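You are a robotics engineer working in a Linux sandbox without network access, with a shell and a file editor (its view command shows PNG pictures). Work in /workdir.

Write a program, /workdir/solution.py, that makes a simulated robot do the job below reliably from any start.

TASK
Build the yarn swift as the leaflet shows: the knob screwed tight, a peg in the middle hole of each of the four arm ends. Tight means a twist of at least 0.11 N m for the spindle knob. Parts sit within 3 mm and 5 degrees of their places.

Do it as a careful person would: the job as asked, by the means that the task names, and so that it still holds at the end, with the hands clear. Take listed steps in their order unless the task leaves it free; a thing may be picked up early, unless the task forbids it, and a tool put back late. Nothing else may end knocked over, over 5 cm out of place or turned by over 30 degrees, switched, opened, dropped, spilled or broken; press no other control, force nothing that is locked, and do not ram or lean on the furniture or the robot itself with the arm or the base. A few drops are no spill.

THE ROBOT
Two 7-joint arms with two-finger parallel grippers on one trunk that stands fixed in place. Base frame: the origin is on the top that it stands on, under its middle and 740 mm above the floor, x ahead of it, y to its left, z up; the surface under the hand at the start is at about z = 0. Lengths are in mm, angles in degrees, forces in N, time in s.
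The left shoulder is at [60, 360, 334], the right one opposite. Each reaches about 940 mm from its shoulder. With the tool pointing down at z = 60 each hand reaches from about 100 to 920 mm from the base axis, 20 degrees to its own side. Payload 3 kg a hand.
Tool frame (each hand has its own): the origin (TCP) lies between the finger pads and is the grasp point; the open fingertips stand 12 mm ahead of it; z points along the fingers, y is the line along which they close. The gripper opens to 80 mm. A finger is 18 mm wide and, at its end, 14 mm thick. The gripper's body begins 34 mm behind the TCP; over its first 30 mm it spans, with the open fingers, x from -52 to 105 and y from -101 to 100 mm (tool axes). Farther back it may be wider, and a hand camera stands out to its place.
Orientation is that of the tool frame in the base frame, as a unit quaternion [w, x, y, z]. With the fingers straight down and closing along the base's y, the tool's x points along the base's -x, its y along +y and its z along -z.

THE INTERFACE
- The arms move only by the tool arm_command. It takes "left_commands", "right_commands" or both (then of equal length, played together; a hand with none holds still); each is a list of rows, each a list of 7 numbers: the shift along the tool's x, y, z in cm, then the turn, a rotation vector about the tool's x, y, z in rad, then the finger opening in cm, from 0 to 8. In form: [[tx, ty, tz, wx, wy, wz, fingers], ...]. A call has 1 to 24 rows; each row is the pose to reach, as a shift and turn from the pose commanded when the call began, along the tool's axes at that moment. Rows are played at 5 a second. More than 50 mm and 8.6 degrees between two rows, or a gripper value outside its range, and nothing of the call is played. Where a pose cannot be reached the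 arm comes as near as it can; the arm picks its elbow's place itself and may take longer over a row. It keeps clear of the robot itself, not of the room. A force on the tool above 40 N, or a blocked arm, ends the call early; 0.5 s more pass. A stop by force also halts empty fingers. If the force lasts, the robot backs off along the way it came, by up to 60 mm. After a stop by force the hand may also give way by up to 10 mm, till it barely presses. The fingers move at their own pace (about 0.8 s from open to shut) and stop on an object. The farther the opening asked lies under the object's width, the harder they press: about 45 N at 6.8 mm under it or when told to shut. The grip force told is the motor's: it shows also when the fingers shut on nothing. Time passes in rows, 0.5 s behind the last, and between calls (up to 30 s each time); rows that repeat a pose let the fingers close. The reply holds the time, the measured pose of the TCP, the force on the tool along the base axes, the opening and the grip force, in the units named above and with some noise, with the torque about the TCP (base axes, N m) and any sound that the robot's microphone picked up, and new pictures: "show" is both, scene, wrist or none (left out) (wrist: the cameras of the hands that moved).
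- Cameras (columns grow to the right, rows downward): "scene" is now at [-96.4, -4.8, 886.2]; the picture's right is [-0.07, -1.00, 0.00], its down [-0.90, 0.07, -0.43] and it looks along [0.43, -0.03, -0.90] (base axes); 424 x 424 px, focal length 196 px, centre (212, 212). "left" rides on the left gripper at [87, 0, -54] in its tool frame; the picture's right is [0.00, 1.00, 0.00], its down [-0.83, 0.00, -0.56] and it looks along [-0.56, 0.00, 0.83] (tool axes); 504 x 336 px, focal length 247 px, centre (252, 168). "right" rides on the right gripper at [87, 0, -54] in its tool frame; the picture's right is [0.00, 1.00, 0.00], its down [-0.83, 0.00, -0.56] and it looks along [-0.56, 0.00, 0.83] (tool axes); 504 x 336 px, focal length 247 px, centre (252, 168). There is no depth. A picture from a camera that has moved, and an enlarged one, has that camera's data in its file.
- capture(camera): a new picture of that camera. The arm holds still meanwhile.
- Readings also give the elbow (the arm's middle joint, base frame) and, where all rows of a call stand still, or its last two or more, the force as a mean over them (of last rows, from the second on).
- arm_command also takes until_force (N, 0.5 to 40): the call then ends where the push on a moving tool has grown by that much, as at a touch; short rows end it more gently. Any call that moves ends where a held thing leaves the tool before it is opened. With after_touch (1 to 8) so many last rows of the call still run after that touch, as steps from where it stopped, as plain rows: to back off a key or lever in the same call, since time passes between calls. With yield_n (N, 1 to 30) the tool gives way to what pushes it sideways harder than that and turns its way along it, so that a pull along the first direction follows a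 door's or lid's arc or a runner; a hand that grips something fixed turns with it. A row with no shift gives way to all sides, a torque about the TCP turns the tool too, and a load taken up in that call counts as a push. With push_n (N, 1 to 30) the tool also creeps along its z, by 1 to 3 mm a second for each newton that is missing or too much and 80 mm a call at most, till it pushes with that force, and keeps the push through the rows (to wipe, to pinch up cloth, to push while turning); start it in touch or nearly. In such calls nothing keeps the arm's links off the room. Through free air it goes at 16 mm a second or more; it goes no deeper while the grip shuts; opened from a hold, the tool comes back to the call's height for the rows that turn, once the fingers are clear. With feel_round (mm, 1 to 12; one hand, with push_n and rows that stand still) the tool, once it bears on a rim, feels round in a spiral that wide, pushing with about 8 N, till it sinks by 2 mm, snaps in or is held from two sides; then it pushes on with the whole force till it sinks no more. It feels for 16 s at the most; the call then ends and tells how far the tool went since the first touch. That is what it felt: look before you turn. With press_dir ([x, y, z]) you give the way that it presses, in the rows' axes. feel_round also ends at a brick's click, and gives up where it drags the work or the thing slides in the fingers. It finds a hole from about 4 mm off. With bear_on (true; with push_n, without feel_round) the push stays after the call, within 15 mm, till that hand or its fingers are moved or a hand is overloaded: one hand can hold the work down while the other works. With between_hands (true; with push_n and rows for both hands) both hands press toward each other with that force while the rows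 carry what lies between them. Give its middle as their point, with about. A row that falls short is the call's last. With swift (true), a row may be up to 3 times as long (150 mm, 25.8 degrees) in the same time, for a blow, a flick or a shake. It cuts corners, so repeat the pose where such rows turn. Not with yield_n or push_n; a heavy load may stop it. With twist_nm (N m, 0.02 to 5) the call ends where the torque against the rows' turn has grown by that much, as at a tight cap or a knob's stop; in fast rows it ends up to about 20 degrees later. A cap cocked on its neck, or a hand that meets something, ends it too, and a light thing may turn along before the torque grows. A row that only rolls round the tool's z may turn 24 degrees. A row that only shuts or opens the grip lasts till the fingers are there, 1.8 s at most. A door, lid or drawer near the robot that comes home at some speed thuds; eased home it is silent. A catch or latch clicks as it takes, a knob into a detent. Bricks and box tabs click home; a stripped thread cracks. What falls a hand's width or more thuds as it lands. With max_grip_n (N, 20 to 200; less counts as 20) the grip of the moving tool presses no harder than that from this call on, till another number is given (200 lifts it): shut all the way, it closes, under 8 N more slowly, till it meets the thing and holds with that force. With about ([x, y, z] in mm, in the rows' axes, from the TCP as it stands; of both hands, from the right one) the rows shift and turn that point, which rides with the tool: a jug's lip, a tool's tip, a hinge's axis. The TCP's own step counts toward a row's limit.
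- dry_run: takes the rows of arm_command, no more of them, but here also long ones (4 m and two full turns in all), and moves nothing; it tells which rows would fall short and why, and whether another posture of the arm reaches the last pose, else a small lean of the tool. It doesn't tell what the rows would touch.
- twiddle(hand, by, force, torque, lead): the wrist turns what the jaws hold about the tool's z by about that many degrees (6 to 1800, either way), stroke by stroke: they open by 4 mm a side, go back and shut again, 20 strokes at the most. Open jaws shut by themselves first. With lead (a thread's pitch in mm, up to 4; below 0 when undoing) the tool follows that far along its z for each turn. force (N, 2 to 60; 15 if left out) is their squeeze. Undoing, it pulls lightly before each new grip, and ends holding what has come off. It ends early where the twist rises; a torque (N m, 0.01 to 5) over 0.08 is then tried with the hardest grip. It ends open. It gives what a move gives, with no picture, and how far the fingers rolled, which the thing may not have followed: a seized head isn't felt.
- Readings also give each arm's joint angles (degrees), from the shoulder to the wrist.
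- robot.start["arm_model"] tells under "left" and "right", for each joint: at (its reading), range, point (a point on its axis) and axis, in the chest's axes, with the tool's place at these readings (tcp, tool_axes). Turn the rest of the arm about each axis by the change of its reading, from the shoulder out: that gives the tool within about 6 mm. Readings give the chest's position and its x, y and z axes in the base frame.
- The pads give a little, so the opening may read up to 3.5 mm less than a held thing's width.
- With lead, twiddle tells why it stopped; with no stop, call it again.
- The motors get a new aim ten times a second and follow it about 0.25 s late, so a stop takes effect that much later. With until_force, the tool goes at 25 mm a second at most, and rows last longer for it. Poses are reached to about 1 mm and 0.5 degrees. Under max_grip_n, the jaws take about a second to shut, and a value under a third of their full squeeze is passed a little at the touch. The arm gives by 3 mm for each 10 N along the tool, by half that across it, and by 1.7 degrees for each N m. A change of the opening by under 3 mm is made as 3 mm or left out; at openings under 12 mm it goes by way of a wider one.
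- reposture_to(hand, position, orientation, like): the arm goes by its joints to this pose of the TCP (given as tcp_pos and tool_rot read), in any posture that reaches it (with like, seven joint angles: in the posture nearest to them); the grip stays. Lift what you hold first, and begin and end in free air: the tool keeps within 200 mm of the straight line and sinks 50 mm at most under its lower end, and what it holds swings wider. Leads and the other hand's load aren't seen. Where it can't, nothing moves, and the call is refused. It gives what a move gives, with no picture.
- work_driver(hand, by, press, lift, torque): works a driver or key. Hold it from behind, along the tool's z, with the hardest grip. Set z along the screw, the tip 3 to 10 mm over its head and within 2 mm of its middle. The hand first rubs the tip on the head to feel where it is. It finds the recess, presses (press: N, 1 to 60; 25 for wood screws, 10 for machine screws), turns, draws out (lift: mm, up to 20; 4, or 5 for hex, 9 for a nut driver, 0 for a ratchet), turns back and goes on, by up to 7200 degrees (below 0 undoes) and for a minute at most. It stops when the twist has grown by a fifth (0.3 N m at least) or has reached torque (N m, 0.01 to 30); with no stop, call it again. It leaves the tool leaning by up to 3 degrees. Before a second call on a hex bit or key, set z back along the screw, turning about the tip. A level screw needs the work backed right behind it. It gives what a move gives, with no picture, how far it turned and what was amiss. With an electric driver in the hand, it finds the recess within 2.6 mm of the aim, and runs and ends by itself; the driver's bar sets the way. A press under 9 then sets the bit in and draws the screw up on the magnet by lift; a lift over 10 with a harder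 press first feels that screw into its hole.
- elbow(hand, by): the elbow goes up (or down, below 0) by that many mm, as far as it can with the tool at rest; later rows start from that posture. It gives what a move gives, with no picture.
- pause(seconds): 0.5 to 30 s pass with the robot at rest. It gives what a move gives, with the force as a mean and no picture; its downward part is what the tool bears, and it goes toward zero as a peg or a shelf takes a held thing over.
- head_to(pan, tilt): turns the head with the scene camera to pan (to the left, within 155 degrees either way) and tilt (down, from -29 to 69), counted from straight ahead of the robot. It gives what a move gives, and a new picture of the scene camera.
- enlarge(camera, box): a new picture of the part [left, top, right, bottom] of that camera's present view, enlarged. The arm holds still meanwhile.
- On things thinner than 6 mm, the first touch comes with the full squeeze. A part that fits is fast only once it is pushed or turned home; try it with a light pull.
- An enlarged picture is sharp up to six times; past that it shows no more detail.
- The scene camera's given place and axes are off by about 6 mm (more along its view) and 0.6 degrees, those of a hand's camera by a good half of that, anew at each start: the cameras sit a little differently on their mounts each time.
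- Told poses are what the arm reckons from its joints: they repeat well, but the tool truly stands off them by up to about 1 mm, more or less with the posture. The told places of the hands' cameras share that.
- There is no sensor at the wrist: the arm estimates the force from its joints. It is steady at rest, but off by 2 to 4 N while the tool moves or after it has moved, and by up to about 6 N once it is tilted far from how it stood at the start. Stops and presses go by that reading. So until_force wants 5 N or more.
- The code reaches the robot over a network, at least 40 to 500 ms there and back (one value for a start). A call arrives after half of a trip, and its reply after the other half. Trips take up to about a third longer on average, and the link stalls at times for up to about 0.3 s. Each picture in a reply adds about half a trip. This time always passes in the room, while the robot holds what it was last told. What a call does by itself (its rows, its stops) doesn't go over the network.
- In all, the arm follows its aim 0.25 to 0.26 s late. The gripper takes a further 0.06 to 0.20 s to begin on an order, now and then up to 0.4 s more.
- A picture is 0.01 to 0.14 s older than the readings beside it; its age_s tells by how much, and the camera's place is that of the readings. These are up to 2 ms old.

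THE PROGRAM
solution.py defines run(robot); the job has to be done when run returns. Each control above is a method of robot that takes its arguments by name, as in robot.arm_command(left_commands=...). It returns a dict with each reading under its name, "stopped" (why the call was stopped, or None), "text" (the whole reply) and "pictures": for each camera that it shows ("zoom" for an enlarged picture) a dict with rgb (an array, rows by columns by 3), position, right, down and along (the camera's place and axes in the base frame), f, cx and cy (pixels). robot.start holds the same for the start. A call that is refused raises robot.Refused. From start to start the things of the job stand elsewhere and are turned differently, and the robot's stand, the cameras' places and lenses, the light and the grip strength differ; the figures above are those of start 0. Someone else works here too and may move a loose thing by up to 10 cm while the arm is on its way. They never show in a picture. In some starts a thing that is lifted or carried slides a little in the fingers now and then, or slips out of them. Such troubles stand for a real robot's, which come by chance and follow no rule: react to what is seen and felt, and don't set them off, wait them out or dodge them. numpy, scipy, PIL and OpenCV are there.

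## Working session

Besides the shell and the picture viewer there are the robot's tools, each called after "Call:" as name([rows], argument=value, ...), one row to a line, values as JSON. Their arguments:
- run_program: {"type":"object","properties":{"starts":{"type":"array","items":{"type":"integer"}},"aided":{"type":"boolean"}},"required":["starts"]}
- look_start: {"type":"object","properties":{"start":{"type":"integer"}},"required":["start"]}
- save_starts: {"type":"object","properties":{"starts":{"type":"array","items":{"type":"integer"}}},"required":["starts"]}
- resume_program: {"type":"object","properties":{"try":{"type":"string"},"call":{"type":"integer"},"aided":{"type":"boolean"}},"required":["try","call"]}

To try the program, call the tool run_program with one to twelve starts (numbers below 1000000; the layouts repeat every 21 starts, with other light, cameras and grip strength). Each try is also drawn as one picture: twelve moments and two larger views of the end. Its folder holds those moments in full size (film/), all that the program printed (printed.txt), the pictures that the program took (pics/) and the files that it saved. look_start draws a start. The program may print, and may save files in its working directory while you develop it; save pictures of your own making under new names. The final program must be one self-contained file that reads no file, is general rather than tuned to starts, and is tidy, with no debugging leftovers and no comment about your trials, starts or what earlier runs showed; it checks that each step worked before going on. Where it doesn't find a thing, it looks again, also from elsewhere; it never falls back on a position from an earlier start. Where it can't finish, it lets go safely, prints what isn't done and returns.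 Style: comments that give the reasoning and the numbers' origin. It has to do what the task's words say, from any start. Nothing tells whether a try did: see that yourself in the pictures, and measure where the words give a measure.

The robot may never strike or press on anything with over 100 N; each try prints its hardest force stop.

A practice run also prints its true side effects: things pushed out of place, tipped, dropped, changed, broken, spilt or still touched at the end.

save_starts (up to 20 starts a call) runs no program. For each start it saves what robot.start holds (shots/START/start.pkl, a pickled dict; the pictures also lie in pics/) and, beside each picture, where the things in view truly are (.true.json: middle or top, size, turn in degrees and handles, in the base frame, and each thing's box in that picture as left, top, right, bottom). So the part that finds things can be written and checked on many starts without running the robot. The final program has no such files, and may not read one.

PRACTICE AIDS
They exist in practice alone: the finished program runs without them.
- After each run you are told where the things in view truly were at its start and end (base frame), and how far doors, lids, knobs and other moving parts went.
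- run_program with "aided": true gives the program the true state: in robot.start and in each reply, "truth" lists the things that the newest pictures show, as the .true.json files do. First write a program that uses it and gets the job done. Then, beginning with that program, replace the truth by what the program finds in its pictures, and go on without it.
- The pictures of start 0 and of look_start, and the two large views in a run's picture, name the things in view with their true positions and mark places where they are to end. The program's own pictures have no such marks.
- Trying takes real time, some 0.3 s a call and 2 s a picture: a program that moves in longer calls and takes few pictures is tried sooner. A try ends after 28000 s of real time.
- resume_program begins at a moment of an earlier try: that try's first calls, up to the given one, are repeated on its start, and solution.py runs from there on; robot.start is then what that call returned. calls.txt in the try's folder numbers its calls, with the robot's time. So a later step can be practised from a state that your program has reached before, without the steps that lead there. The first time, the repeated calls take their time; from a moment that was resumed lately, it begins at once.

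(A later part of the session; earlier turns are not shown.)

View /tmp/last.png

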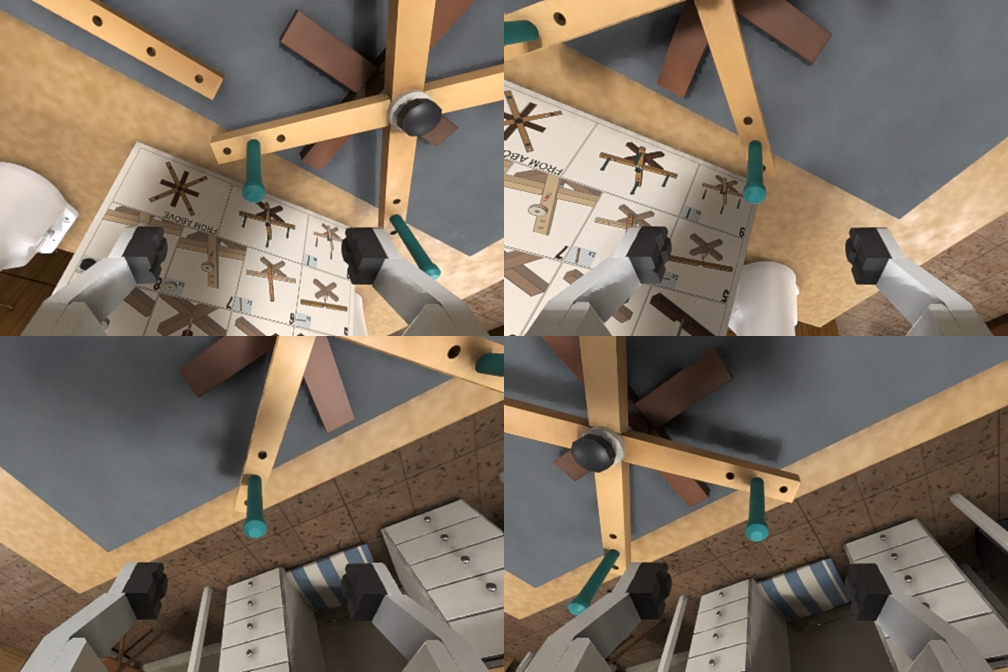

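Call:
run_program(starts=[10,11,12,13,14,15,16,17,18,19,20])

```text
start 10: the program ran to its end; ended at 1384 s after 773 calls; force stops 0; side effects: none; picture: runs/042_start10/film.png
truly, at the start (base frame, mm): cross foot middle [410.0, -315.0, 22.0], turned 90.0 degrees; swift spacer middle [515.0, -230.0, 31.0], turned 90.0 degrees; swift arm middle [653.0, -227.0, 20.0], turned 89.0 degrees; nylon washer middle [515.0, -310.0, 15.0], turned 90.0 degrees; swift arm middle [620.0, 216.0, 20.0], turned 90.0 degrees; nylon washer middle [341.0, 230.0, 4.0], turned -119.0 degrees; yarn peg middle [415.0, 170.0, 66.0], turned 90.0 degrees; yarn peg middle [415.0, 228.0, 66.0], turned 90.0 degrees; yarn peg middle [415.0, 286.0, 66.0], turned 90.0 degrees; yarn peg middle [415.0, 344.0, 66.0], turned 90.0 degrees; spindle knob middle [480.0, 285.0, 22.0], turned 8.0 degrees; swift foot with spindle middle [515.0, -20.0, 67.0], turned 90.0 degrees; grey project board middle [515.0, -20.0, 16.0], turned 90.0 degrees; orange t-shirt middle [338.0, 569.0, 31.0], its own corners (two of the hem, then the upper outer ends) [[327.0, 601.0, 9.0], [320.0, 575.0, 1.0], [252.0, 511.0, 1.0], [438.0, 597.0, 2.0]], the middle of its top edge [355.0, 526.0, 2.0], 22% lying open; yarn swift leaflet middle [175.0, -12.0, 133.0], turned 93.0 degrees
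truly, at the end (base frame, mm): cross foot middle [516.0, -20.0, 22.0], turned -179.0 degrees; swift spacer middle [516.0, -20.0, 53.0], turned 150.0 degrees; swift arm middle [516.0, -20.0, 90.0], turned -44.0 degrees; swift arm middle [516.0, -20.0, 90.0], turned 46.0 degrees; nylon washer middle [516.0, -20.0, 103.0], turned -29.0 degrees; yarn peg middle [628.0, -127.0, 133.0], turned 45.0 degrees; yarn peg middle [408.0, -130.0, 133.0], turned 16.0 degrees; yarn peg middle [625.0, 91.0, 133.0], turned 46.0 degrees; yarn peg middle [404.0, 87.0, 133.0], turned 45.0 degrees; spindle knob middle [516.0, -20.0, 119.0], turned -84.0 degrees; orange t-shirt middle [338.0, 569.0, 31.0], its own corners (two of the hem, then the upper outer ends) [[327.0, 601.0, 9.0], [320.0, 575.0, 1.0], [252.0, 511.0, 1.0], [438.0, 597.0, 2.0]], the middle of its top edge [355.0, 526.0, 2.0], 22% lying open
The knob holds against 0.37 N m.
The swift is built.

start 11: the program ran to its end; ended at 470 s after 336 calls; force stops 0; side effects: none; picture: runs/042_start11/film.png
truly, at the start (base frame, mm): cross foot middle [410.0, -315.0, 22.0], turned 90.0 degrees; swift spacer middle [515.0, -230.0, 31.0], turned 90.0 degrees; swift arm middle [565.0, -313.0, 20.0], turned 89.0 degrees; nylon washer middle [515.0, -310.0, 15.0], turned 90.0 degrees; swift arm middle [620.0, 216.0, 20.0], turned 90.0 degrees; nylon washer middle [358.0, 169.0, 12.0], turned 159.0 degrees; yarn peg middle [415.0, 170.0, 66.0], turned 90.0 degrees; yarn peg middle [415.0, 228.0, 66.0], turned 90.0 degrees; yarn peg middle [415.0, 286.0, 66.0], turned 90.0 degrees; yarn peg middle [415.0, 344.0, 66.0], turned 90.0 degrees; spindle knob middle [515.0, 280.0, 22.0], turned 90.0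 degrees; swift foot with spindle middle [515.0, -20.0, 67.0], turned 90.0 degrees; grey project board middle [515.0, -20.0, 16.0], turned 90.0 degrees
truly, at the end (base frame, mm): cross foot middle [516.0, -21.0, 22.0], turned 180.0 degrees; swift spacer middle [516.0, -20.0, 53.0], turned -177.0 degrees; swift arm middle [565.0, -313.0, 20.0], turned 89.0 degrees; nylon washer middle [515.0, -310.0, 15.0], turned 90.0 degrees; swift arm middle [620.0, 216.0, 20.0], turned 90.0 degrees; nylon washer middle [358.0, 169.0, 12.0], turned 159.0 degrees; yarn peg middle [415.0, 170.0, 66.0], turned 90.0 degrees; yarn peg middle [415.0, 228.0, 66.0], turned 90.0 degrees; yarn peg middle [415.0, 286.0, 66.0], turned 90.0 degrees; yarn peg middle [415.0, 344.0, 66.0], turned 90.0 degrees; spindle knob middle [515.0, 280.0, 22.0], turned 90.0 degrees; orange t-shirt middle [339.0, 569.0, 31.0], its own corners (two of the hem, then the upper outer ends) [[327.0, 601.0, 9.0], [320.0, 575.0, 1.0], [252.0, 511.0, 1.0], [438.0, 596.0, 2.0]], the middle of its top edge [355.0, 525.0, 2.0], 22% lying open
Once more: the washer is hemmed in.
Once more: the washer is hemmed in.
Once more: the washer is hemmed in.
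Once more: the washer is hemmed in.
Once more: the washer is hemmed in.
Once more: the washer is hemmed in.
Once more: the washer is hemmed in.
Once more: the washer is hemmed in.
Once more: the washer is hemmed in.
Once more: the washer is hemmed in.
Once more: the washer is hemmed in.
Once more: the washer is hemmed in.
Once more: the washer is hemmed in.
Once more: the washer is hemmed in.
Once more: the washer is hemmed in.
Once more: the washer is hemmed in.
Once more: the washer is hemmed in.
Once more: the washer is hemmed in.
Once more: the washer is hemmed in.
Once more: the washer is hemmed in.
Stopped: a step has failed twenty times.
Not done: the washer is not on the spindle; the arm is not on the spindle; the arm is not on the spindle; the washer is not on the spindle; the knob is not on the spindle; the knob is not tight; an arm end has no peg; an arm end has no peg; an arm end has no peg; an arm end has no peg.

start 12: the program ran to its end; ended at 1282 s after 873 calls; force stops 0; side effects: none; picture: runs/042_start12/film.png
truly, at the start (base frame, mm): cross foot middle [410.0, -265.0, 22.0], turned 90.0 degrees; swift spacer middle [515.0, -180.0, 31.0], turned 90.0 degrees; swift arm middle [667.0, -193.0, 20.0], turned 79.0 degrees; swift arm middle [620.0, 266.0, 20.0], turned 90.0 degrees; nylon washer middle [558.0, 365.0, 15.0], turned -124.0 degrees; yarn peg middle [415.0, 220.0, 66.0], turned 90.0 degrees; yarn peg middle [415.0, 278.0, 66.0], turned 90.0 degrees; yarn peg middle [415.0, 336.0, 66.0], turned 90.0 degrees; yarn peg middle [415.0, 394.0, 66.0], turned 90.0 degrees; spindle knob middle [487.0, 339.0, 22.0], turned -133.0 degrees; swift foot with spindle middle [515.0, 30.0, 67.0], turned 90.0 degrees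; grey project board middle [515.0, 30.0, 16.0], turned 90.0 degrees
truly, at the end (base frame, mm): cross foot middle [515.0, 30.0, 22.0], turned -180.0 degrees; swift spacer middle [516.0, 29.0, 53.0], turned -164.0 degrees; swift arm middle [515.0, 30.0, 90.0], turned 136.0 degrees; swift arm middle [515.0, 30.0, 90.0], turned 46.0 degrees; nylon washer middle [515.0, 30.0, 103.0], turned 176.0 degrees; yarn peg middle [627.0, -78.0, 133.0], turned 38.0 degrees; yarn peg middle [408.0, -82.0, 133.0], turned 44.0 degrees; yarn peg middle [622.0, 142.0, 133.0], turned 30.0 degrees; yarn peg middle [404.0, 137.0, 133.0], turned 46.0 degrees; spindle knob middle [515.0, 30.0, 119.0], turned 139.0 degrees; orange t-shirt middle [338.0, 619.0, 31.0], its own corners (two of the hem, then the upper outer ends) [[327.0, 651.0, 9.0], [320.0, 625.0, 1.0], [252.0, 561.0, 1.0], [438.0, 647.0, 2.0]], the middle of its top edge [355.0, 576.0, 2.0], 22% lying open
Once more: the spacer slipped out of the fingers.
Once more: the spacer has moved.
Once more: the arm slipped out of the fingers.
The knob holds against 0.42 N m.
The swift is built.

start 13: the program ran to its end; ended at 1293 s after 826 calls; force stops 0; side effects: none; picture: runs/042_start13/film.png
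truly, at the start (base frame, mm): cross foot middle [410.0, -315.0, 22.0], turned 90.0 degrees; swift spacer middle [515.0, -230.0, 31.0], turned 90.0 degrees; swift arm middle [636.0, -286.0, 20.0], turned -108.0 degrees; nylon washer middle [515.0, -310.0, 15.0], turned 90.0 degrees; swift arm middle [620.0, 216.0, 20.0], turned 90.0 degrees; nylon washer middle [393.0, 418.0, 15.0], turned 62.0 degrees; yarn peg middle [415.0, 170.0, 66.0], turned 90.0 degrees; yarn peg middle [415.0, 228.0, 66.0], turned 90.0 degrees; yarn peg middle [415.0, 286.0, 66.0], turned 90.0 degrees; yarn peg middle [415.0, 344.0, 66.0], turned 90.0 degrees; spindle knob middle [503.0, 289.0, 22.0], turned 167.0 degrees; swift foot with spindle middle [515.0, -20.0, 67.0], turned 90.0 degrees; grey project board middle [515.0, -20.0, 16.0], turned 90.0 degrees; yarn swift leaflet middle [203.0, -13.0, 133.0], turned 86.0 degrees; orange t-shirt middle [339.0, 569.0, 31.0], its own corners (two of the hem, then the upper outer ends) [[327.0, 601.0, 9.0], [320.0, 575.0, 1.0], [252.0, 511.0, 1.0], [438.0, 596.0, 2.0]], the middle of its top edge [355.0, 525.0, 2.0], 22% lying open
truly, at the end (base frame, mm): cross foot middle [516.0, -20.0, 22.0], turned -179.0 degrees; swift spacer middle [516.0, -20.0, 53.0], turned 31.0 degrees; swift arm middle [516.0, -20.0, 90.0], turned -43.0 degrees; swift arm middle [516.0, -20.0, 90.0], turned 48.0 degrees; nylon washer middle [516.0, -20.0, 103.0], turned -86.0 degrees; yarn peg middle [629.0, -126.0, 133.0], turned 45.0 degrees; yarn peg middle [412.0, -135.0, 133.0], turned 38.0 degrees; yarn peg middle [621.0, 94.0, 133.0], turned 12.0 degrees; yarn peg middle [403.0, 85.0, 133.0], turned 45.0 degrees; spindle knob middle [516.0, -20.0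, 119.0], turned 103.0 degrees; orange t-shirt middle [339.0, 569.0, 31.0], its own corners (two of the hem, then the upper outer ends) [[327.0, 601.0, 9.0], [320.0, 575.0, 1.0], [252.0, 511.0, 1.0], [438.0, 596.0, 2.0]], the middle of its top edge [355.0, 525.0, 2.0], 22% lying open
The knob holds against 0.43 N m.
The swift is built.

start 14: the program ran to its end; ended at 1552 s after 864 calls; force stops 0; side effects: none; picture: runs/042_start14/film.png
truly, at the start (base frame, mm): cross foot middle [410.0, -315.0, 22.0], turned 90.0 degrees; swift spacer middle [515.0, -230.0, 31.0], turned 90.0 degrees; swift arm middle [612.0, -195.0, 20.0], turned 77.0 degrees; swift arm middle [620.0, 216.0, 20.0], turned 90.0 degrees; nylon washer middle [552.0, 221.0, 15.0], turned 128.0 degrees; yarn peg middle [415.0, 170.0, 66.0], turned 90.0 degrees; yarn peg middle [415.0, 228.0, 66.0], turned 90.0 degrees; yarn peg middle [415.0, 286.0, 66.0], turned 90.0 degrees; yarn peg middle [415.0, 344.0, 66.0], turned 90.0 degrees; spindle knob middle [515.0, 280.0, 22.0], turned 90.0 degrees; grey project board middle [515.0, -20.0, 16.0], turned 90.0 degrees; swift foot with spindle middle [515.0, -20.0, 67.0], turned 90.0 degrees; orange t-shirt middle [338.0, 569.0, 31.0], its own corners (two of the hem, then the upper outer ends) [[327.0, 601.0, 9.0], [320.0, 575.0, 1.0], [252.0, 511.0, 1.0], [438.0, 597.0, 2.0]], the middle of its top edge [355.0, 526.0, 2.0], 22% lying open
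truly, at the end (base frame, mm): cross foot middle [515.0, -19.0, 22.0], turned -180.0 degrees; swift spacer middle [514.0, -19.0, 53.0], turned 151.0 degrees; swift arm middle [514.0, -19.0, 90.0], turned -43.0 degrees; nylon washer middle [514.0, -19.0, 103.0], turned 150.0 degrees; swift arm middle [514.0, -19.0, 90.0], turned 47.0 degrees; yarn peg middle [627.0, -126.0, 133.0], turned 45.0 degrees; yarn peg middle [620.0, 94.0, 133.0], turned 46.0 degrees; yarn peg middle [402.0, 88.0, 133.0], turned 47.0 degrees; spindle knob middle [515.0, -19.0, 119.0], turned 64.0 degrees; orange t-shirt middle [338.0, 569.0, 31.0], its own corners (two of the hem, then the upper outer ends) [[327.0, 601.0, 9.0], [320.0, 575.0, 1.0], [252.0, 511.0, 1.0], [438.0, 597.0, 2.0]], the middle of its top edge [355.0, 526.0, 2.0], 22% lying open
Once more: the cross foot slipped out of the fingers.
Once more: the washer has moved.
The knob holds against 0.57 N m.
The swift is built.

start 15: the program ran to its end; ended at 1315 s after 795 calls; force stops 0; side effects: none; picture: runs/042_start15/film.png
truly, at the start (base frame, mm): cross foot middle [410.0, -315.0, 22.0], turned 90.0 degrees; swift spacer middle [515.0, -230.0, 31.0], turned 90.0 degrees; swift arm middle [638.0, -218.0, 20.0], turned 107.0 degrees; nylon washer middle [515.0, -310.0, 15.0], turned 90.0 degrees; swift arm middle [620.0, 216.0, 20.0], turned 90.0 degrees; nylon washer middle [537.0, 162.0, 15.0], turned -87.0 degrees; yarn peg middle [415.0, 170.0, 66.0], turned 90.0 degrees; yarn peg middle [415.0, 228.0, 66.0], turned 90.0 degrees; yarn peg middle [415.0, 286.0, 66.0], turned 90.0 degrees; yarn peg middle [415.0, 344.0, 66.0], turned 90.0 degrees; spindle knob middle [319.0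, 277.0, 11.0], turned 92.0 degrees; swift foot with spindle middle [515.0, -20.0, 67.0], turned 90.0 degrees; grey project board middle [515.0, -20.0, 16.0], turned 90.0 degrees; yarn swift leaflet middle [187.0, -29.0, 133.0], turned 89.0 degrees
truly, at the end (base frame, mm): cross foot middle [515.0, -21.0, 22.0], turned 180.0 degrees; swift spacer middle [515.0, -20.0, 53.0], turned 30.0 degrees; swift arm middle [516.0, -21.0, 90.0], turned 135.0 degrees; nylon washer middle [516.0, -21.0, 103.0], turned 149.0 degrees; swift arm middle [515.0, -20.0, 90.0], turned 45.0 degrees; yarn peg middle [625.0, -131.0, 133.0], turned 45.0 degrees; yarn peg middle [405.0, -130.0, 133.0], turned 15.0 degrees; yarn peg middle [626.0, 89.0, 133.0], turned 44.0 degrees; yarn peg middle [407.0, 90.0, 133.0], turned 45.0 degrees; spindle knob middle [515.0, -20.0, 119.0], turned 142.0 degrees; orange t-shirt middle [339.0, 569.0, 31.0], its own corners (two of the hem, then the upper outer ends) [[327.0, 601.0, 9.0], [320.0, 575.0, 1.0], [252.0, 511.0, 1.0], [438.0, 596.0, 2.0]], the middle of its top edge [355.0, 525.0, 2.0], 22% lying open
The knob holds against 0.32 N m.
The swift is built.

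start 16: the program ran to its end; ended at 1278 s after 776 calls; force stops 0; side effects: none; picture: runs/042_start16/film.png
truly, at the start (base frame, mm): cross foot middle [410.0, -315.0, 22.0], turned 90.0 degrees; swift spacer middle [515.0, -230.0, 31.0], turned 90.0 degrees; swift arm middle [625.0, -204.0, 20.0], turned 73.0 degrees; swift arm middle [620.0, 216.0, 20.0], turned 90.0 degrees; nylon washer middle [544.0, 166.0, 15.0], turned -84.0 degrees; yarn peg middle [415.0, 170.0, 66.0], turned 90.0 degrees; yarn peg middle [415.0, 228.0, 66.0], turned 90.0 degrees; yarn peg middle [415.0, 286.0, 66.0], turned 90.0 degrees; yarn peg middle [415.0, 344.0, 66.0], turned 90.0 degrees; spindle knob middle [464.0, 280.0, 22.0], turned -161.0 degrees; swift foot with spindle middle [515.0, -20.0, 67.0], turned 90.0 degrees; grey project board middle [515.0, -20.0, 16.0], turned 90.0 degrees
truly, at the end (base frame, mm): cross foot middle [515.0, -20.0, 22.0], turned -180.0 degrees; swift spacer middle [515.0, -20.0, 53.0], turned 161.0 degrees; swift arm middle [515.0, -21.0, 90.0], turned 136.0 degrees; nylon washer middle [515.0, -21.0, 103.0], turned 151.0 degrees; swift arm middle [515.0, -21.0, 90.0], turned 46.0 degrees; yarn peg middle [627.0, -128.0, 133.0], turned 45.0 degrees; yarn peg middle [407.0, -132.0, 133.0], turned 16.0 degrees; yarn peg middle [623.0, 90.0, 133.0], turned 46.0 degrees; yarn peg middle [403.0, 87.0, 133.0], turned 45.0 degrees; spindle knob middle [515.0, -21.0, 119.0], turned 78.0 degrees; orange t-shirt middle [339.0, 569.0, 31.0], its own corners (two of the hem, then the upper outer ends) [[327.0, 601.0, 9.0], [320.0, 575.0, 1.0], [252.0, 511.0, 1.0], [438.0, 596.0, 2.0]], the middle of its top edge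 [355.0, 525.0, 2.0], 22% lying open
The knob holds against 0.33 N m.
The swift is built.

start 17: the program ran to its end; ended at 1522 s after 880 calls; force stops 0; side effects: none; picture: runs/042_start17/film.png
truly, at the start (base frame, mm): cross foot middle [410.0, -315.0, 22.0], turned 90.0 degrees; swift spacer middle [515.0, -230.0, 31.0], turned 90.0 degrees; swift arm middle [585.0, -207.0, 20.0], turned -93.0 degrees; nylon washer middle [515.0, -310.0, 15.0], turned 90.0 degrees; swift arm middle [620.0, 216.0, 20.0], turned 90.0 degrees; nylon washer middle [349.0, 348.0, 10.0], turned 129.0 degrees; yarn peg middle [415.0, 170.0, 66.0], turned 90.0 degrees; yarn peg middle [415.0, 228.0, 66.0], turned 90.0 degrees; yarn peg middle [415.0, 286.0, 66.0], turned 90.0 degrees; yarn peg middle [415.0, 344.0, 66.0], turned 90.0 degrees; spindle knob middle [470.0, 270.0, 22.0], turned -14.0 degrees; swift foot with spindle middle [515.0, -20.0, 67.0], turned 90.0 degrees; grey project board middle [515.0, -20.0, 16.0], turned 90.0 degrees
truly, at the end (base frame, mm): cross foot middle [516.0, -20.0, 22.0], turned 180.0 degrees; swift spacer middle [516.0, -20.0, 53.0], turned 159.0 degrees; swift arm middle [516.0, -20.0, 90.0], turned -44.0 degrees; swift arm middle [516.0, -20.0, 90.0], turned 45.0 degrees; nylon washer middle [516.0, -20.0, 103.0], turned 180.0 degrees; yarn peg middle [627.0, -128.0, 133.0], turned 45.0 degrees; yarn peg middle [406.0, -129.0, 133.0], turned 13.0 degrees; yarn peg middle [626.0, 89.0, 133.0], turned 14.0 degrees; yarn peg middle [404.0, 87.0, 133.0], turned 46.0 degrees; spindle knob middle [516.0, -20.0, 119.0], turned -153.0 degrees; orange t-shirt middle [339.0, 569.0, 31.0], its own corners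 (two of the hem, then the upper outer ends) [[327.0, 601.0, 9.0], [320.0, 575.0, 1.0], [252.0, 511.0, 1.0], [438.0, 596.0, 2.0]], the middle of its top edge [355.0, 525.0, 2.0], 22% lying open
Once more: the arm slipped out of the fingers.
Once more: the washer slipped out of the fingers.
The knob holds against 0.43 N m.
The swift is built.

start 18: the program ran to its end; ended at 1453 s after 806 calls; force stops 0; side effects: none; picture: runs/042_start18/film.png
truly, at the start (base frame, mm): cross foot middle [410.0, -315.0, 22.0], turned 90.0 degrees; swift spacer middle [515.0, -230.0, 31.0], turned 90.0 degrees; swift arm middle [584.0, -320.0, 20.0], turned 97.0 degrees; nylon washer middle [515.0, -310.0, 15.0], turned 90.0 degrees; swift arm middle [620.0, 216.0, 20.0], turned 90.0 degrees; nylon washer middle [323.0, -97.0, 4.0], turned 13.0 degrees; yarn peg middle [415.0, 170.0, 66.0], turned 90.0 degrees; yarn peg middle [415.0, 228.0, 66.0], turned 90.0 degrees; yarn peg middle [415.0, 286.0, 66.0], turned 90.0 degrees; yarn peg middle [415.0, 344.0, 66.0], turned 90.0 degrees; swift foot with spindle middle [515.0, -20.0, 67.0], turned 90.0 degrees; grey project board middle [515.0, -20.0, 16.0], turned 90.0 degrees; orange t-shirt middle [339.0, 569.0, 31.0], its own corners (two of the hem, then the upper outer ends) [[327.0, 601.0, 9.0], [320.0, 575.0, 1.0], [252.0, 511.0, 1.0], [438.0, 596.0, 2.0]], the middle of its top edge [355.0, 525.0, 2.0], 22% lying open
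truly, at the end (base frame, mm): cross foot middle [515.0, -21.0, 22.0], turned 0.0 degrees; swift spacer middle [515.0, -21.0, 53.0], turned -154.0 degrees; swift arm middle [515.0, -21.0, 90.0], turned -44.0 degrees; nylon washer middle [515.0, -21.0, 103.0], turned 150.0 degrees; swift arm middle [515.0, -21.0, 90.0], turned 45.0 degrees; yarn peg middle [626.0, -129.0, 133.0], turned 47.0 degrees; yarn peg middle [406.0, -131.0, 133.0], turned 16.0 degrees; yarn peg middle [625.0, 89.0, 133.0], turned 14.0 degrees; yarn peg middle [404.0, 87.0, 133.0], turned 45.0 degrees; spindle knob middle [515.0, -21.0, 119.0], turned -114.0 degrees; orange t-shirt middle [339.0, 569.0, 31.0], its own corners (two of the hem, then the upper outer ends) [[327.0, 601.0, 9.0], [320.0, 575.0, 1.0], [252.0, 511.0, 1.0], [438.0, 596.0, 2.0]], the middle of its top edge [355.0, 525.0, 2.0], 22% lying open
Once more: the cross foot slipped out of the fingers.
Once more: the spacer has moved.
The knob holds against 0.26 N m.
The swift is built.

start 19: the program ran to its end; ended at 1141 s after 773 calls; force stops 0; side effects: none; picture: runs/042_start19/film.png
truly, at the start (base frame, mm): cross foot middle [410.0, -315.0, 22.0], turned 90.0 degrees; swift spacer middle [515.0, -230.0, 31.0], turned 90.0 degrees; swift arm middle [703.0, -283.0, 9.0], turned 91.0 degrees; nylon washer middle [515.0, -310.0, 15.0], turned 90.0 degrees; swift arm middle [620.0, 216.0, 20.0], turned 90.0 degrees; nylon washer middle [342.0, -9.0, 4.0], turned 176.0 degrees; yarn peg middle [415.0, 170.0, 66.0], turned 90.0 degrees; yarn peg middle [415.0, 228.0, 66.0], turned 90.0 degrees; yarn peg middle [415.0, 286.0, 66.0], turned 90.0 degrees; yarn peg middle [415.0, 344.0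, 66.0], turned 90.0 degrees; spindle knob middle [341.0, 293.0, 11.0], turned 26.0 degrees; swift foot with spindle middle [515.0, -20.0, 67.0], turned 90.0 degrees; grey project board middle [515.0, -20.0, 16.0], turned 90.0 degrees; orange t-shirt middle [339.0, 569.0, 31.0], its own corners (two of the hem, then the upper outer ends) [[327.0, 601.0, 9.0], [320.0, 575.0, 1.0], [252.0, 511.0, 1.0], [438.0, 596.0, 2.0]], the middle of its top edge [355.0, 525.0, 2.0], 22% lying open
truly, at the end (base frame, mm): cross foot middle [515.0, -19.0, 22.0], turned 180.0 degrees; swift spacer middle [515.0, -19.0, 53.0], turned 149.0 degrees; swift arm middle [515.0, -19.0, 90.0], turned 135.0 degrees; nylon washer middle [515.0, -19.0, 103.0], turned 150.0 degrees; swift arm middle [514.0, -19.0, 90.0], turned 45.0 degrees; yarn peg middle [625.0, -128.0, 133.0], turned 47.0 degrees; yarn peg middle [405.0, -129.0, 133.0], turned 15.0 degrees; yarn peg middle [624.0, 91.0, 133.0], turned 13.0 degrees; yarn peg middle [404.0, 89.0, 133.0], turned 45.0 degrees; spindle knob middle [515.0, -19.0, 119.0], turned 72.0 degrees; orange t-shirt middle [339.0, 569.0, 31.0], its own corners (two of the hem, then the upper outer ends) [[327.0, 601.0, 9.0], [320.0, 575.0, 1.0], [252.0, 511.0, 1.0], [438.0, 596.0, 2.0]], the middle of its top edge [355.0, 525.0, 2.0], 22% lying open
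Once more: the knob has moved.
The knob holds against 0.43 N m.
The swift is built.

start 20: the program ran to its end; ended at 1190 s after 791 calls; force stops 0; side effects: none; picture: runs/042_start20/film.png
truly, at the start (base frame, mm): cross foot middle [410.0, -315.0, 22.0], turned 90.0 degrees; swift spacer middle [515.0, -230.0, 31.0], turned 90.0 degrees; swift arm middle [620.0, -256.0, 20.0], turned 90.0 degrees; nylon washer middle [515.0, -310.0, 15.0], turned 90.0 degrees; swift arm middle [620.0, 216.0, 20.0], turned 90.0 degrees; nylon washer middle [356.0, -6.0, 11.0], turned 152.0 degrees; yarn peg middle [415.0, 170.0, 66.0], turned 90.0 degrees; yarn peg middle [415.0, 228.0, 66.0], turned 90.0 degrees; yarn peg middle [415.0, 286.0, 66.0], turned 90.0 degrees; yarn peg middle [415.0, 344.0, 66.0], turned 90.0 degrees; spindle knob middle [515.0, 280.0, 22.0], turned 90.0 degrees; swift foot with spindle middle [515.0, -20.0, 67.0], turned 90.0 degrees; grey project board middle [515.0, -20.0, 16.0], turned 90.0 degrees; orange t-shirt middle [338.0, 569.0, 31.0], its own corners (two of the hem, then the upper outer ends) [[327.0, 601.0, 9.0], [320.0, 575.0, 1.0], [252.0, 511.0, 1.0], [438.0, 597.0, 2.0]], the middle of its top edge [355.0, 526.0, 2.0], 22% lying open
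truly, at the end (base frame, mm): cross foot middle [516.0, -19.0, 22.0], turned 180.0 degrees; swift spacer middle [516.0, -19.0, 53.0], turned 30.0 degrees; swift arm middle [517.0, -20.0, 90.0], turned 136.0 degrees; nylon washer middle [517.0, -19.0, 103.0], turned 151.0 degrees; swift arm middle [517.0, -19.0, 90.0], turned 46.0 degrees; yarn peg middle [629.0, -127.0, 133.0], turned 44.0 degrees; yarn peg middle [409.0, -130.0, 133.0], turned 16.0 degrees; yarn peg middle [625.0, 92.0, 133.0], turned 46.0 degrees; yarn peg middle [405.0, 87.0, 133.0], turned 46.0 degrees; spindle knob middle [516.0, -19.0, 119.0], turned 60.0 degrees; orange t-shirt middle [338.0, 569.0, 31.0], its own corners (two of the hem, then the upper outer ends) [[327.0, 601.0, 9.0], [320.0, 575.0, 1.0], [252.0, 511.0, 1.0], [438.0, 597.0, 2.0]], the middle of its top edge [355.0, 526.0, 2.0], 22% lying open
Once more: the cross foot has moved.
The knob holds against 0.48 N m.
The swift is built.
```

View /workdir/runs/042_start11/film.png

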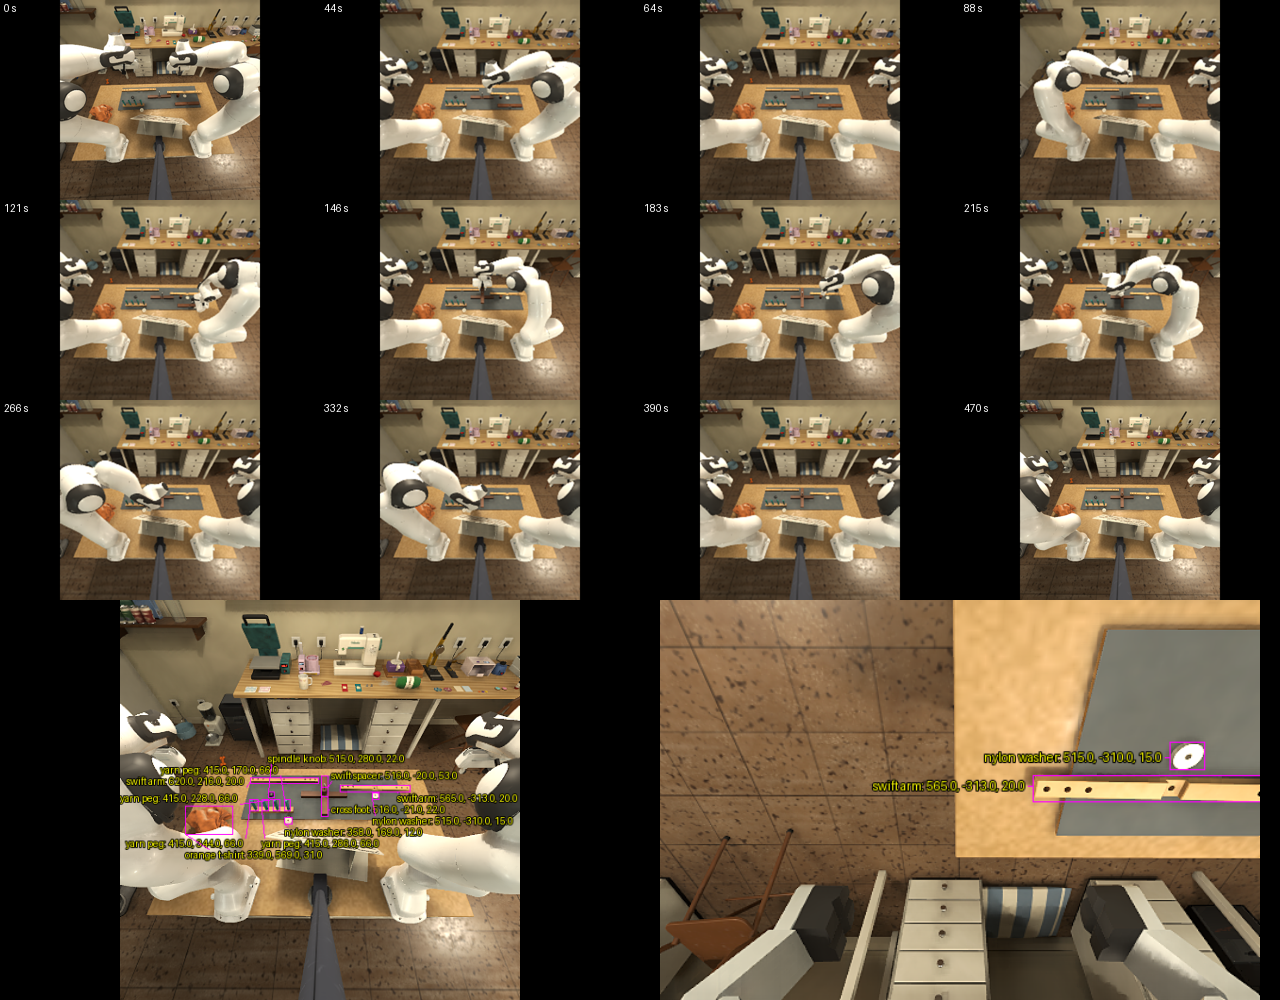

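```bash
cd /workdir && cat src/e_plan.py
```

```text
# ---------------------------------------------------------------------------------------------
# Choosing grips
# ---------------------------------------------------------------------------------------------

# How a thing is gripped: its width between the pads, the heights over its middle between which
# they may touch it, the angle between yaws that suit it, the best pitch, and the distances of the
# grip from its hole (the best first). Leaning the hand by about 34 degrees takes the palm out of
# the spindle's way and puts the camera straight over the hole.
Grip = collections.namedtuple("Grip", "width band yaw_step pitch offsets")
GRIPS = {
    FOOT: Grip(34, (-4.0, 11), 180, 36, (35, 55, 80)),
    ARM: Grip(28, (-6.0, 9), 180, 34, (32, 55, 80)),
    SPACER: Grip(32, (5.0, 20), 15, 34, (0,)),
    WASHER: Grip(38, (-2.8, 4), 15, 32, (0, 4, -4)),
    KNOB: Grip(33, (-6.0, 7.5), 36, 16, (0, 4, -4)),
    PEG: Grip(15, (14.5, 34), 15, 0, (0,)),
}
Plan = collections.namedtuple("Plan", "cost hand grip opening place")


def grips_on(thing, room):
    """The ways in which the fingers fit round a thing: cost, tool pose in the thing's frame, opening."""
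    grip = GRIPS[thing.shape]
    pitches = [pitch for pitch in grip.pitch + span(128, 8) if abs(pitch) <= 90]
    ways = itertools.product((UPRIGHT, FLIPPED), range(0, 360, grip.yaw_step), pitches, grip.offsets)
    for up, yaw, pitch, offset in ways:
        # The pad's lowest corner is 12 mm ahead of the TCP and 9 mm beside it.
        height = grip.band[0] + 12 * np.cos(np.radians(pitch)) + 9 * abs(np.sin(np.radians(pitch)))
        frame = thing.pose @ pose_of(rotation=up @ turn(Z, yaw))
        tool = frame @ pose_of((offset, 0, height), tool_rotation(0, pitch))
        if angle_between(tool[:3, 2], -Z) > 53:
            continue
        # A thing that lies on its side or leans has to be taken higher up.
        least = max(0.0, -room.over_floor(carry(tool, hand_points(grip.width + 12))))
        line = np.outer(np.arange(*grip.band, 0.5), Z) + X * offset * (thing.shape in (FOOT, ARM))
        for spare, higher in ((12, least), (6, least), (6, least + 8)):
            held = shifted(tool, higher * Z)
            # The pads have to cover 4 mm of the line along which they meet the thing.
            x, _, z = carry(inverse(held) @ frame, line).T
            if higher > 10 or np.sum((np.abs(x) < 9) & (z < 12)) < 8:
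                break
            cost = room.crowding(carry(held, hand_points(grip.width + spare)))
            if cost < np.inf:
                cost += 4 * (spare < 12) + abs(pitch - grip.pitch) / 11 + 3 * (pitch < 0) + higher / 2
                cost += 4 * (offset != grip.offsets[0]) + 4 * (offset > 60)
                yield cost, inverse(thing.pose) @ held, grip.width + spare
                break


def alike(shape, pose):
    """All poses, for a round thing every 30 degrees, in which a thing sits as it does in this one."""
    flips = (UPRIGHT, FLIPPED) if shape in (SPACER, WASHER) else (UPRIGHT,)
    yaws = range(0, 360, 180 if shape in (FOOT, ARM) else 30)
    return [pose @ pose_of(rotation=turn(Z, yaw) @ flip) for yaw in yaws for flip in flips]


def best_place(hand, room, grip, opening, goals, drop):
    """The cheapest way to bring a gripped thing to one of its goals, as cost and tool pose. The
    hand may stay up to drop mm short of it, where the thing slides the rest of the way."""
    best = (np.inf, None)
    for goal in goals:
        tool = goal @ grip
        cost = hand.effort(tool, room)
        if cost < best[0]:
            points = carry(tool, hand_points(opening))
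            short = max(0.0, room.lift(points, 3))
            if short <= drop:
                cost += max(0, short - 3) / 3 + room.crowding(points + Z * (short + 3)) / 4
                best = min(best, (cost, tool), key=first)
    return best


def best_plan(hands, room, thing, grips, goals, drop):
    """The cheapest way to take a thing to one of its goals by one of some grips, or None."""
    picks = [(cost + hand.effort(thing.pose @ grip, room) + hand.parked, hand, grip, opening)
             for (cost, grip, opening), hand in itertools.product(grips, hands)]
    least, best = np.inf, None
    for cost, hand, grip, opening in sorted(picks, key=first):
        if cost < least:
            more, place = best_place(hand, room, grip, opening, goals, drop)
            if cost + more < least:
                least, best = cost + more, Plan(cost + more, hand, grip, opening, place)
    return best


def free_spots(bench, thing, rest, planned):
    """Poses on the board in which a thing lies well clear of the others and of what is planned,
    the best first."""
    rotation, height, period = rest
    room = Room(bench, bench.besides(thing) + planned)
    gaps, spots = room.gaps(), bench.places(10)
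    spots = spots[bench.on_board(spots, 22)] + Z * height
    found = []
    for yaw in heading(bench.board[:3, 0]) + np.arange(0, max(period, 1), 90):
        turned = turn(Z, yaw) @ rotation
        points = spots[:, None] + thing.shape.skin[::len(thing.shape.skin) // 80, :3] @ turned.T
        gap = gaps[room.cells(points)].min(axis=1)
        borne = bench.on_board(points.reshape(-1, 3)).reshape(len(spots), -1).mean(axis=1)
        scores = np.minimum(gap, 60) + 60 * borne - 0.03 * np.linalg.norm(spots - thing.position, axis=1)
        scores[(gap < 12) | (borne < 0.75)] = -np.inf
        for _ in range(3):
            best = scores.argmax()
            found.append((scores[best], pose_of(spots[best], turned)))
            scores[np.linalg.norm(spots - spots[best], axis=1) < 80] = -np.inf
    return [pose for score, pose in sorted(found, key=first, reverse=True) if score > -np.inf]
```

```bash
cd /workdir && cat src/f_work.py
```

```text
# ---------------------------------------------------------------------------------------------
# Looking, fetching and putting down
# ---------------------------------------------------------------------------------------------

class Worker:
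    """The two hands at the bench. One works at a time while the other waits at its side."""

    def __init__(self, robot):
        self.robot, self.bench = robot, Bench()
        self.hands = [Hand(robot, "right"), Hand(robot, "left")]
        self.head_correction = np.eye(4)
        self.swift_height = 100      # over the middle of its foot
        self.missed_at = []       # where a thing was not to be seen as the hand came down on it
        self.poor_views = []      # where the camera was when a close look failed

    def room(self, *without):
        return Room(self.bench, [thing for thing in self.bench.things if thing not in without])

    def travel(self, hand, goal, opening=None):
        """Straight up as far as the way needs, across, and straight down. The way clears all that
        the swift's arms can sweep, wherever they are thought to stand."""
        room = self.room(hand.held)
        room.cover(self.bench.base.position + self.swift_height * Z, 200)
        points = hand.points() if opening is None else np.vstack([hand.points(), hand_points(opening)])
        way = [hand.aim] + hand.path(hand.aim, goal, 15, 4)
        lifts = [headroom(room, np.vstack([carry(pose, points), *hand.forearm(pose)])) for pose in way]
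        level = max(pose[2, 3] + lift for pose, lift in zip(way, lifts)) if max(lifts) > 0 else 0
        while level < 400 and any(hand.is_cramped(hand.wrist(raised(pose, level))[0]) for pose in way):
            level = max(level, 160) + 40      # near the shoulder, the way leads over it
        mm, degrees = (40, 8) if hand.held is None else (28, 6)
        if level > hand.aim[2, 3]:
            hand.glide(raised(hand.aim, level), mm / 2)
        if opening is not None:
            hand.opening = opening
        hand.raise_elbow()
        hand.glide(raised(goal, level), mm, degrees)
        if level > goal[2, 3]:
            hand.raise_elbow()
            hand.glide(goal, mm / 2)

    def park(self, hand):
        """Out at its own side, an arm is clear of the other one and of the head's view."""
        if not hand.parked:
            self.travel(hand, pose_of((480, 400 * hand.outward, 300), tool_rotation(-45 * hand.outward)))
            hand.glide(pose_of((420, 620 * hand.outward, 330), tool_rotation(0)))
            hand.parked = True

    def use(self, hand):
        for other in self.hands:
            if other is not hand:
                self.park(other)
        return hand

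    def hand_for(self, point):
        """The hand that is at work if the point is near the middle, else the one on that side."""
        return max(self.hands, key=lambda hand: hand.outward * point[1] + 300 * (not hand.parked))

    def look_from(self, hand, pose):
        self.travel(hand, cleared(self.room(), pose), 80)
        return hand.look()

    def views(self, hand, point, pitches, distance, yaws=range(0, 360, 30)):
        """Pictures of a point at several pitches, from the side where the hand has most ease.
        Near its shoulder it may have to keep farther off, or to lean outward for a slanting view."""
        room, ways = self.room(), []
        for yaw, farther, outward in itertools.product(yaws, (0, 80), (False, True)):
            poses = [viewpoint(point, yaw, 58 if outward and pitch < 20 else pitch, distance + farther)
                     for pitch in pitches]
            cost = sum(hand.effort(safe := cleared(room, pose), room) + apart(safe, pose) / 10 for pose in poses)
            cost += 4 * sum(np.linalg.norm(carry(poses[0], LENS) - eye) < 90 for eye in self.poor_views)
            ways.append((cost + farther / 10 + 8 * outward, poses))
        cost, poses = min(ways, key=first)
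        if cost == np.inf:
            raise Trouble("there is no place to look from")
        return [self.look_from(hand, pose) for pose in poses]

    def survey(self):
        """Look the bench over from the head, in three enlargements."""
        bench = self.bench
        for hand in self.hands:
            self.park(hand)
        whole = Picture(self.robot.head_to(pan=0, tilt=57)["pictures"]["scene"])
        boxes = [whole.box_around(grid((230, 730), (y - 235, y + 235), [0])) for y in (-410, 0, 410)]
        tiles = [self.robot.enlarge(camera="scene", box=box)["pictures"]["zoom"] for box in boxes]
        picture = Picture(stitched(tiles), self.head_correction)
        if bench.board is None:
            bench.find_board(picture)
        bench.note_clutter(picture)
        bench.take_stock(picture, height=4)
        return picture

    def calibrate(self, overview):
        """Find how each hand camera truly sits, by views of the spindle's foot from all round,
        and then move the head's findings to agree with the hands'."""
        bench, base = self.bench, self.bench.base
        rough = base.position
        for hand in self.hands:
            self.use(hand)
            pictures, poses, guess = [], [], base.pose
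            for yaw, pitch, distance in ((0, 34, 230), (0, 0, 270), (90, 0, 270), (90, 34, 320),
                                         (180, 34, 230), (180, 0, 270), (90, 20, 230)):
                pictures.append(self.look_from(hand, viewpoint(guess[:3, 3], -hand.outward * yaw, pitch, distance)))
                pose = home_in(pictures[-1:], BASE, guess, 12 if poses else 30, 2.5, height=5)
                poses.append(refine(pictures[-1:], BASE, pose, deviations(10, 3)))
                guess = poses[0]
            alone = np.array([support([picture], BASE, own) for picture, own in zip(pictures, poses)])
            hand.correction, pose = calibrate(pictures, BASE, poses)
            together = np.array([support([picture], BASE, pose) for picture in pictures])
            if np.median(together) < FOUND or np.any(together < 0.75 * alone):
                base.lost = True
                raise Trouble("the views of the spindle's foot do not agree")
            if hand is self.hands[0]:
                error = (pose[:3, 3] - rough) * [1, 1, 0]
                self.head_correction[:3, 3] += overview.told[:3, :3].T @ error
                bench.board = shifted(bench.board, error)
                bench.clutter += error
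                for thing in bench.besides():
                    thing.put(shifted(thing.pose, error))
            base.put(pose_of([*pose[:2, 3], BOARD_TOP + 11], turn(Z, heading(pose[:3, 0]))))
            bench.refit_board(pictures, 4.0, 0.6)
            bench.refresh(pictures[3:4])

    def find_lost(self):
        """First the head looks for what is lost, then the hands look where the head cannot."""
        def missing():
            return [thing for thing in self.bench.lost() if thing.shape not in FIXTURES]

        if missing():
            self.survey()
        for spot in grid((-100, -330, -560, 100, 330, 560), (590, 360), [0])[:, [1, 0, 2]]:
            if not missing():
                return
            hand = self.use(self.hand_for(spot))
            for picture in self.views(hand, spot, (34, 0), 330):
                self.bench.refresh([picture])

    def examine(self, thing):
        """Two close views of a loose thing, one from above and one aslant, which shows a lean."""
        hand, (shape, pose) = self.use(self.hand_for(thing.position)), thing
        if shape in (FOOT, ARM):      # across the picture's width, a bar is seen whole
            pictures = self.views(hand, thing.position, (5, 34), 270, across(pose[:3, 0]))
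        elif shape is PEG and angle_between(pose[:3, 2], Z) > 8:
            pictures = self.views(hand, thing.position, (0, 34), 200, across(pose[:3, 2]))
        else:
            pictures = self.views(hand, thing.position, (0, 34), 200)
        if not self.bench.refresh(pictures, thing):
            self.poor_views.append(pictures[0].eye)
            if thing.lost or apart(thing.pose, pose) > 20:
                self.bench.mirages.append((shape, pose))
            raise Trouble(f"the {shape.name} is not where it was")

    def confirm(self, hand, thing):
        """Look again on the way down, since someone may have moved the thing, and tell its pose.
        Colours don't tell much in the hand's shadow, so edges decide. If a thing is found again at
        the very place where it was missed before, it is only hard to see there."""
        picture, others = hand.look(), self.bench.besides(thing)
        pose = refine([picture], *thing, SLIDING, others, reaches=(10, 6, 4, 3))
        if support([picture], thing.shape, pose, others) > 0.55 and apart(pose, thing.pose) < 4:
            return pose
        if any(apart(thing.pose, place) < 3 for place in self.missed_at):
            return thing.pose
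        self.missed_at.append(thing.pose)
        thing.lost = True
        raise Trouble(f"the {thing.shape.name} has moved")

    def plan(self, thing, goals, drop, *without):
        """The best way to take a thing to one of its goals that a dry run bears out, or None."""
        room = self.room(thing, *without)
        grips = list(grips_on(thing, room))
        for hand in self.hands:
            hand.out_of_reach.clear()
        for _ in range(8):
            plan = best_plan(self.hands, room, thing, grips, goals, drop)
            if plan is None or self.use(plan.hand).reaches(thing.pose @ plan.grip, plan.place):
                return plan
        return None

    def grasp(self, thing, plan):
        hand = self.use(plan.hand)
        self.travel(hand, shifted(thing.pose @ plan.grip, 45 * Z), plan.opening)
        thing.put(self.confirm(hand, thing))
        hand.reach_down(thing.pose @ plan.grip)
        self.confirm(hand, thing)
        hand.shut_on(thing.shape)
        hand.held, thing.source = thing, thing.pose
        self.bench.mirages.clear()
        thing.put(thing.pose, hand)
        return hand

    def fit_in_hand(self, hand, picture):
        """How the thing sits in the fingers now. It can slide along the pads and turn between them."""
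        thing, axes = hand.held, hand.pose[:3, :3]
        shape, pose = thing
        if shape is KNOB:
            # Its rounded head tells the distance badly, so unless it has plainly slid, it is taken
            # to be as far along its axis as it was when it was gripped.
            sideways = unit(np.cross(axes[:, 1], pose[:3, 2]))
            fit = refine([picture], shape, pose, deviations((1.5, 0.7, 0), (1, 1.5, 8)), reaches=(8, 5, 3, 3),
                         axes=np.column_stack([sideways, axes[:, 1], np.cross(sideways, axes[:, 1])]))
            if support([picture], shape, fit) > 0.7 and apart(fit, pose) < 2.5:
                thing.put(fit, hand)
                return
        spread = deviations((3, 0.7, 3), (1, 5, 1))
        fit = refine([picture], shape, pose, spread, axes=axes, reaches=(8, 5, 3, 3))
        if support([picture], shape, fit) < 0.8:
            spots = pose[:3, 3] + grid(span(14, 2), [0], span(14, 2)) @ axes.T
            rotations = [turn(axes[:, 1], angle) @ pose[:3, :3] for angle in span(24, 3)]
            slid = best_fit([picture], shape, rotations, spots, 1.2, spread, axes=axes)
            fit = likeliest([picture], shape, [fit, slid])
        if support([picture], shape, fit) > 0.5:
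            thing.put(fit, hand)
        elif shape is not KNOB:      # black between black pads, it is taken to sit as it was gripped
            raise Trouble(f"the {shape.name} cannot be made out in the fingers")

    def insert(self, hand, tool, entry, end):
        """Lower the part in steps of 3 mm, which the arm's give limits to 10 N, until it is end mm
        from the tool pose. It may catch at the mouth, or on the shoulder under the thread."""
        def at(height, aside=0.0):
            return shifted(tool, offset + aside + Z * height)

        offset, caught_at, tries = np.zeros(3), np.inf, 0
        hand.settle(at(entry + 4))
        while (height := hand.pose[2, 3] - tool[2, 3]) > end + 0.8:
            hand.move(at(max(height - 3, end - 0.5)), mm=1.6)
            sunk = hand.pose[2, 3] - tool[2, 3]
            if sunk < height - 1.2:
                continue
            if sunk < end + 2.5 or hand.held.shape in (PEG, KNOB) and sunk < entry / 2:
                return      # half in, these settle by themselves when they are let go
            if sunk < caught_at - 2.5:
                caught_at, tries = sunk, 0
            tries += 1
            if tries > (24 if sunk > entry - 3 else 12):
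                raise Trouble(f"the {hand.held.shape.name} does not go on")
            way = turn(Z, 137.5 * tries) @ X
            if sunk > entry - 3 and tries > 1:
                # A sunflower spiral covers the plane evenly, with about 1.3 mm between its points.
                hand.move(at(sunk + 2))
                offset = 0.75 * np.sqrt(tries - 1) * way
                hand.move(at(sunk + 2))
            # To and fro under a touch too light to drag the foot, it drops in as it passes the middle.
            sweep = np.concatenate([[0, 0.8], -span(1.6, 0.4), [-0.8, 0]])
            hand.play([at(sunk - 0.4, part * way) for part in sweep])

    def release(self, hand, opening):
        thing = hand.held
        thing.put(thing.pose)
        hand.open(opening)

    def spots_for(self, thing, planned):
        """Poses for putting a thing down, by the ways that it can lie. A peg cannot stand."""
        return [spot for rest in RESTS[thing.shape][thing.shape is PEG:]
                for spot in free_spots(self.bench, thing, rest, planned)]

    def put_down(self, hand, planned, spots=()):
        """Lay what the hand holds on one of the spots or on another free part of the board; if need
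        be just as it is held, where it came from, or from a little way up. A peg out of the rack
        goes back into its hole."""
        thing, opening = hand.held, GRIPS[hand.held.shape].width + 12
        hole = [thing.source] if thing.shape is PEG and is_round(PEG, thing.source) else []
        as_held = (thing.pose[:3, :3], -min(thing.shape.skin[:, :3] @ thing.pose[2, :3]), 0)
        others = [*hole, *self.spots_for(thing, planned), *free_spots(self.bench, thing, as_held, planned),
                  thing.source]
        room = self.room(thing)
        for drop, spot in [way for some in (spots, others) for way in itertools.product((3, 12, 25), some)]:
            _, tool = best_place(hand, room, inverse(thing.local), opening, alike(thing.shape, spot), drop)
            if tool is not None:
                self.travel(hand, shifted(tool, 30 * Z))
                if hole and spot is thing.source:
                    thing.source = pose_of(rotation=SIDEWAYS)      # the hole is tried only once
                    self.insert(hand, tool, TENON, 0)
                else:
                    hand.move(shifted(tool, -3 * Z), mm=3, until_force=6)
                self.release(hand, opening)
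                return
        raise Trouble(f"there is no room to put the {thing.shape.name} down")

    def put_aside(self, thing, planned, cost_of=lambda spot: 0):
        """Move a thing to the cheapest free spot, and tell whether there was a way. To turn it by
        a quarter, the hand has to lean so far that it can only let go some 10 mm up."""
        if not any(grips_on(thing, self.room(thing))):
            return False
        spots = sorted(((cost_of(spot), spot) for spot in self.spots_for(thing, planned)), key=first)
        for drop, (cost, spot) in itertools.product((3, 12), spots):
            if cost < np.inf and (plan := self.plan(thing, alike(thing.shape, spot), drop)):
                hand = self.grasp(thing, plan)
                self.travel(hand, shifted(hand.aim, 40 * Z))
                self.fit_in_hand(hand, hand.look())
                self.put_down(hand, planned, [spot])
                return True
        return False


def across(direction):
    """The tool's yaws at which its camera looks more or less across a direction."""
    return heading(direction) + np.array([-90, 90, -60, 60, -120, 120])


def headroom(room, points):
    """By how much points have to rise to travel safely: 20 mm from things, 30 mm over the ground."""
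    return max(0, room.lift(points, 20), 30 - room.over_floor(points))


def cleared(room, pose):
    return shifted(pose, Z * headroom(room, carry(pose, hand_points(80))))
```

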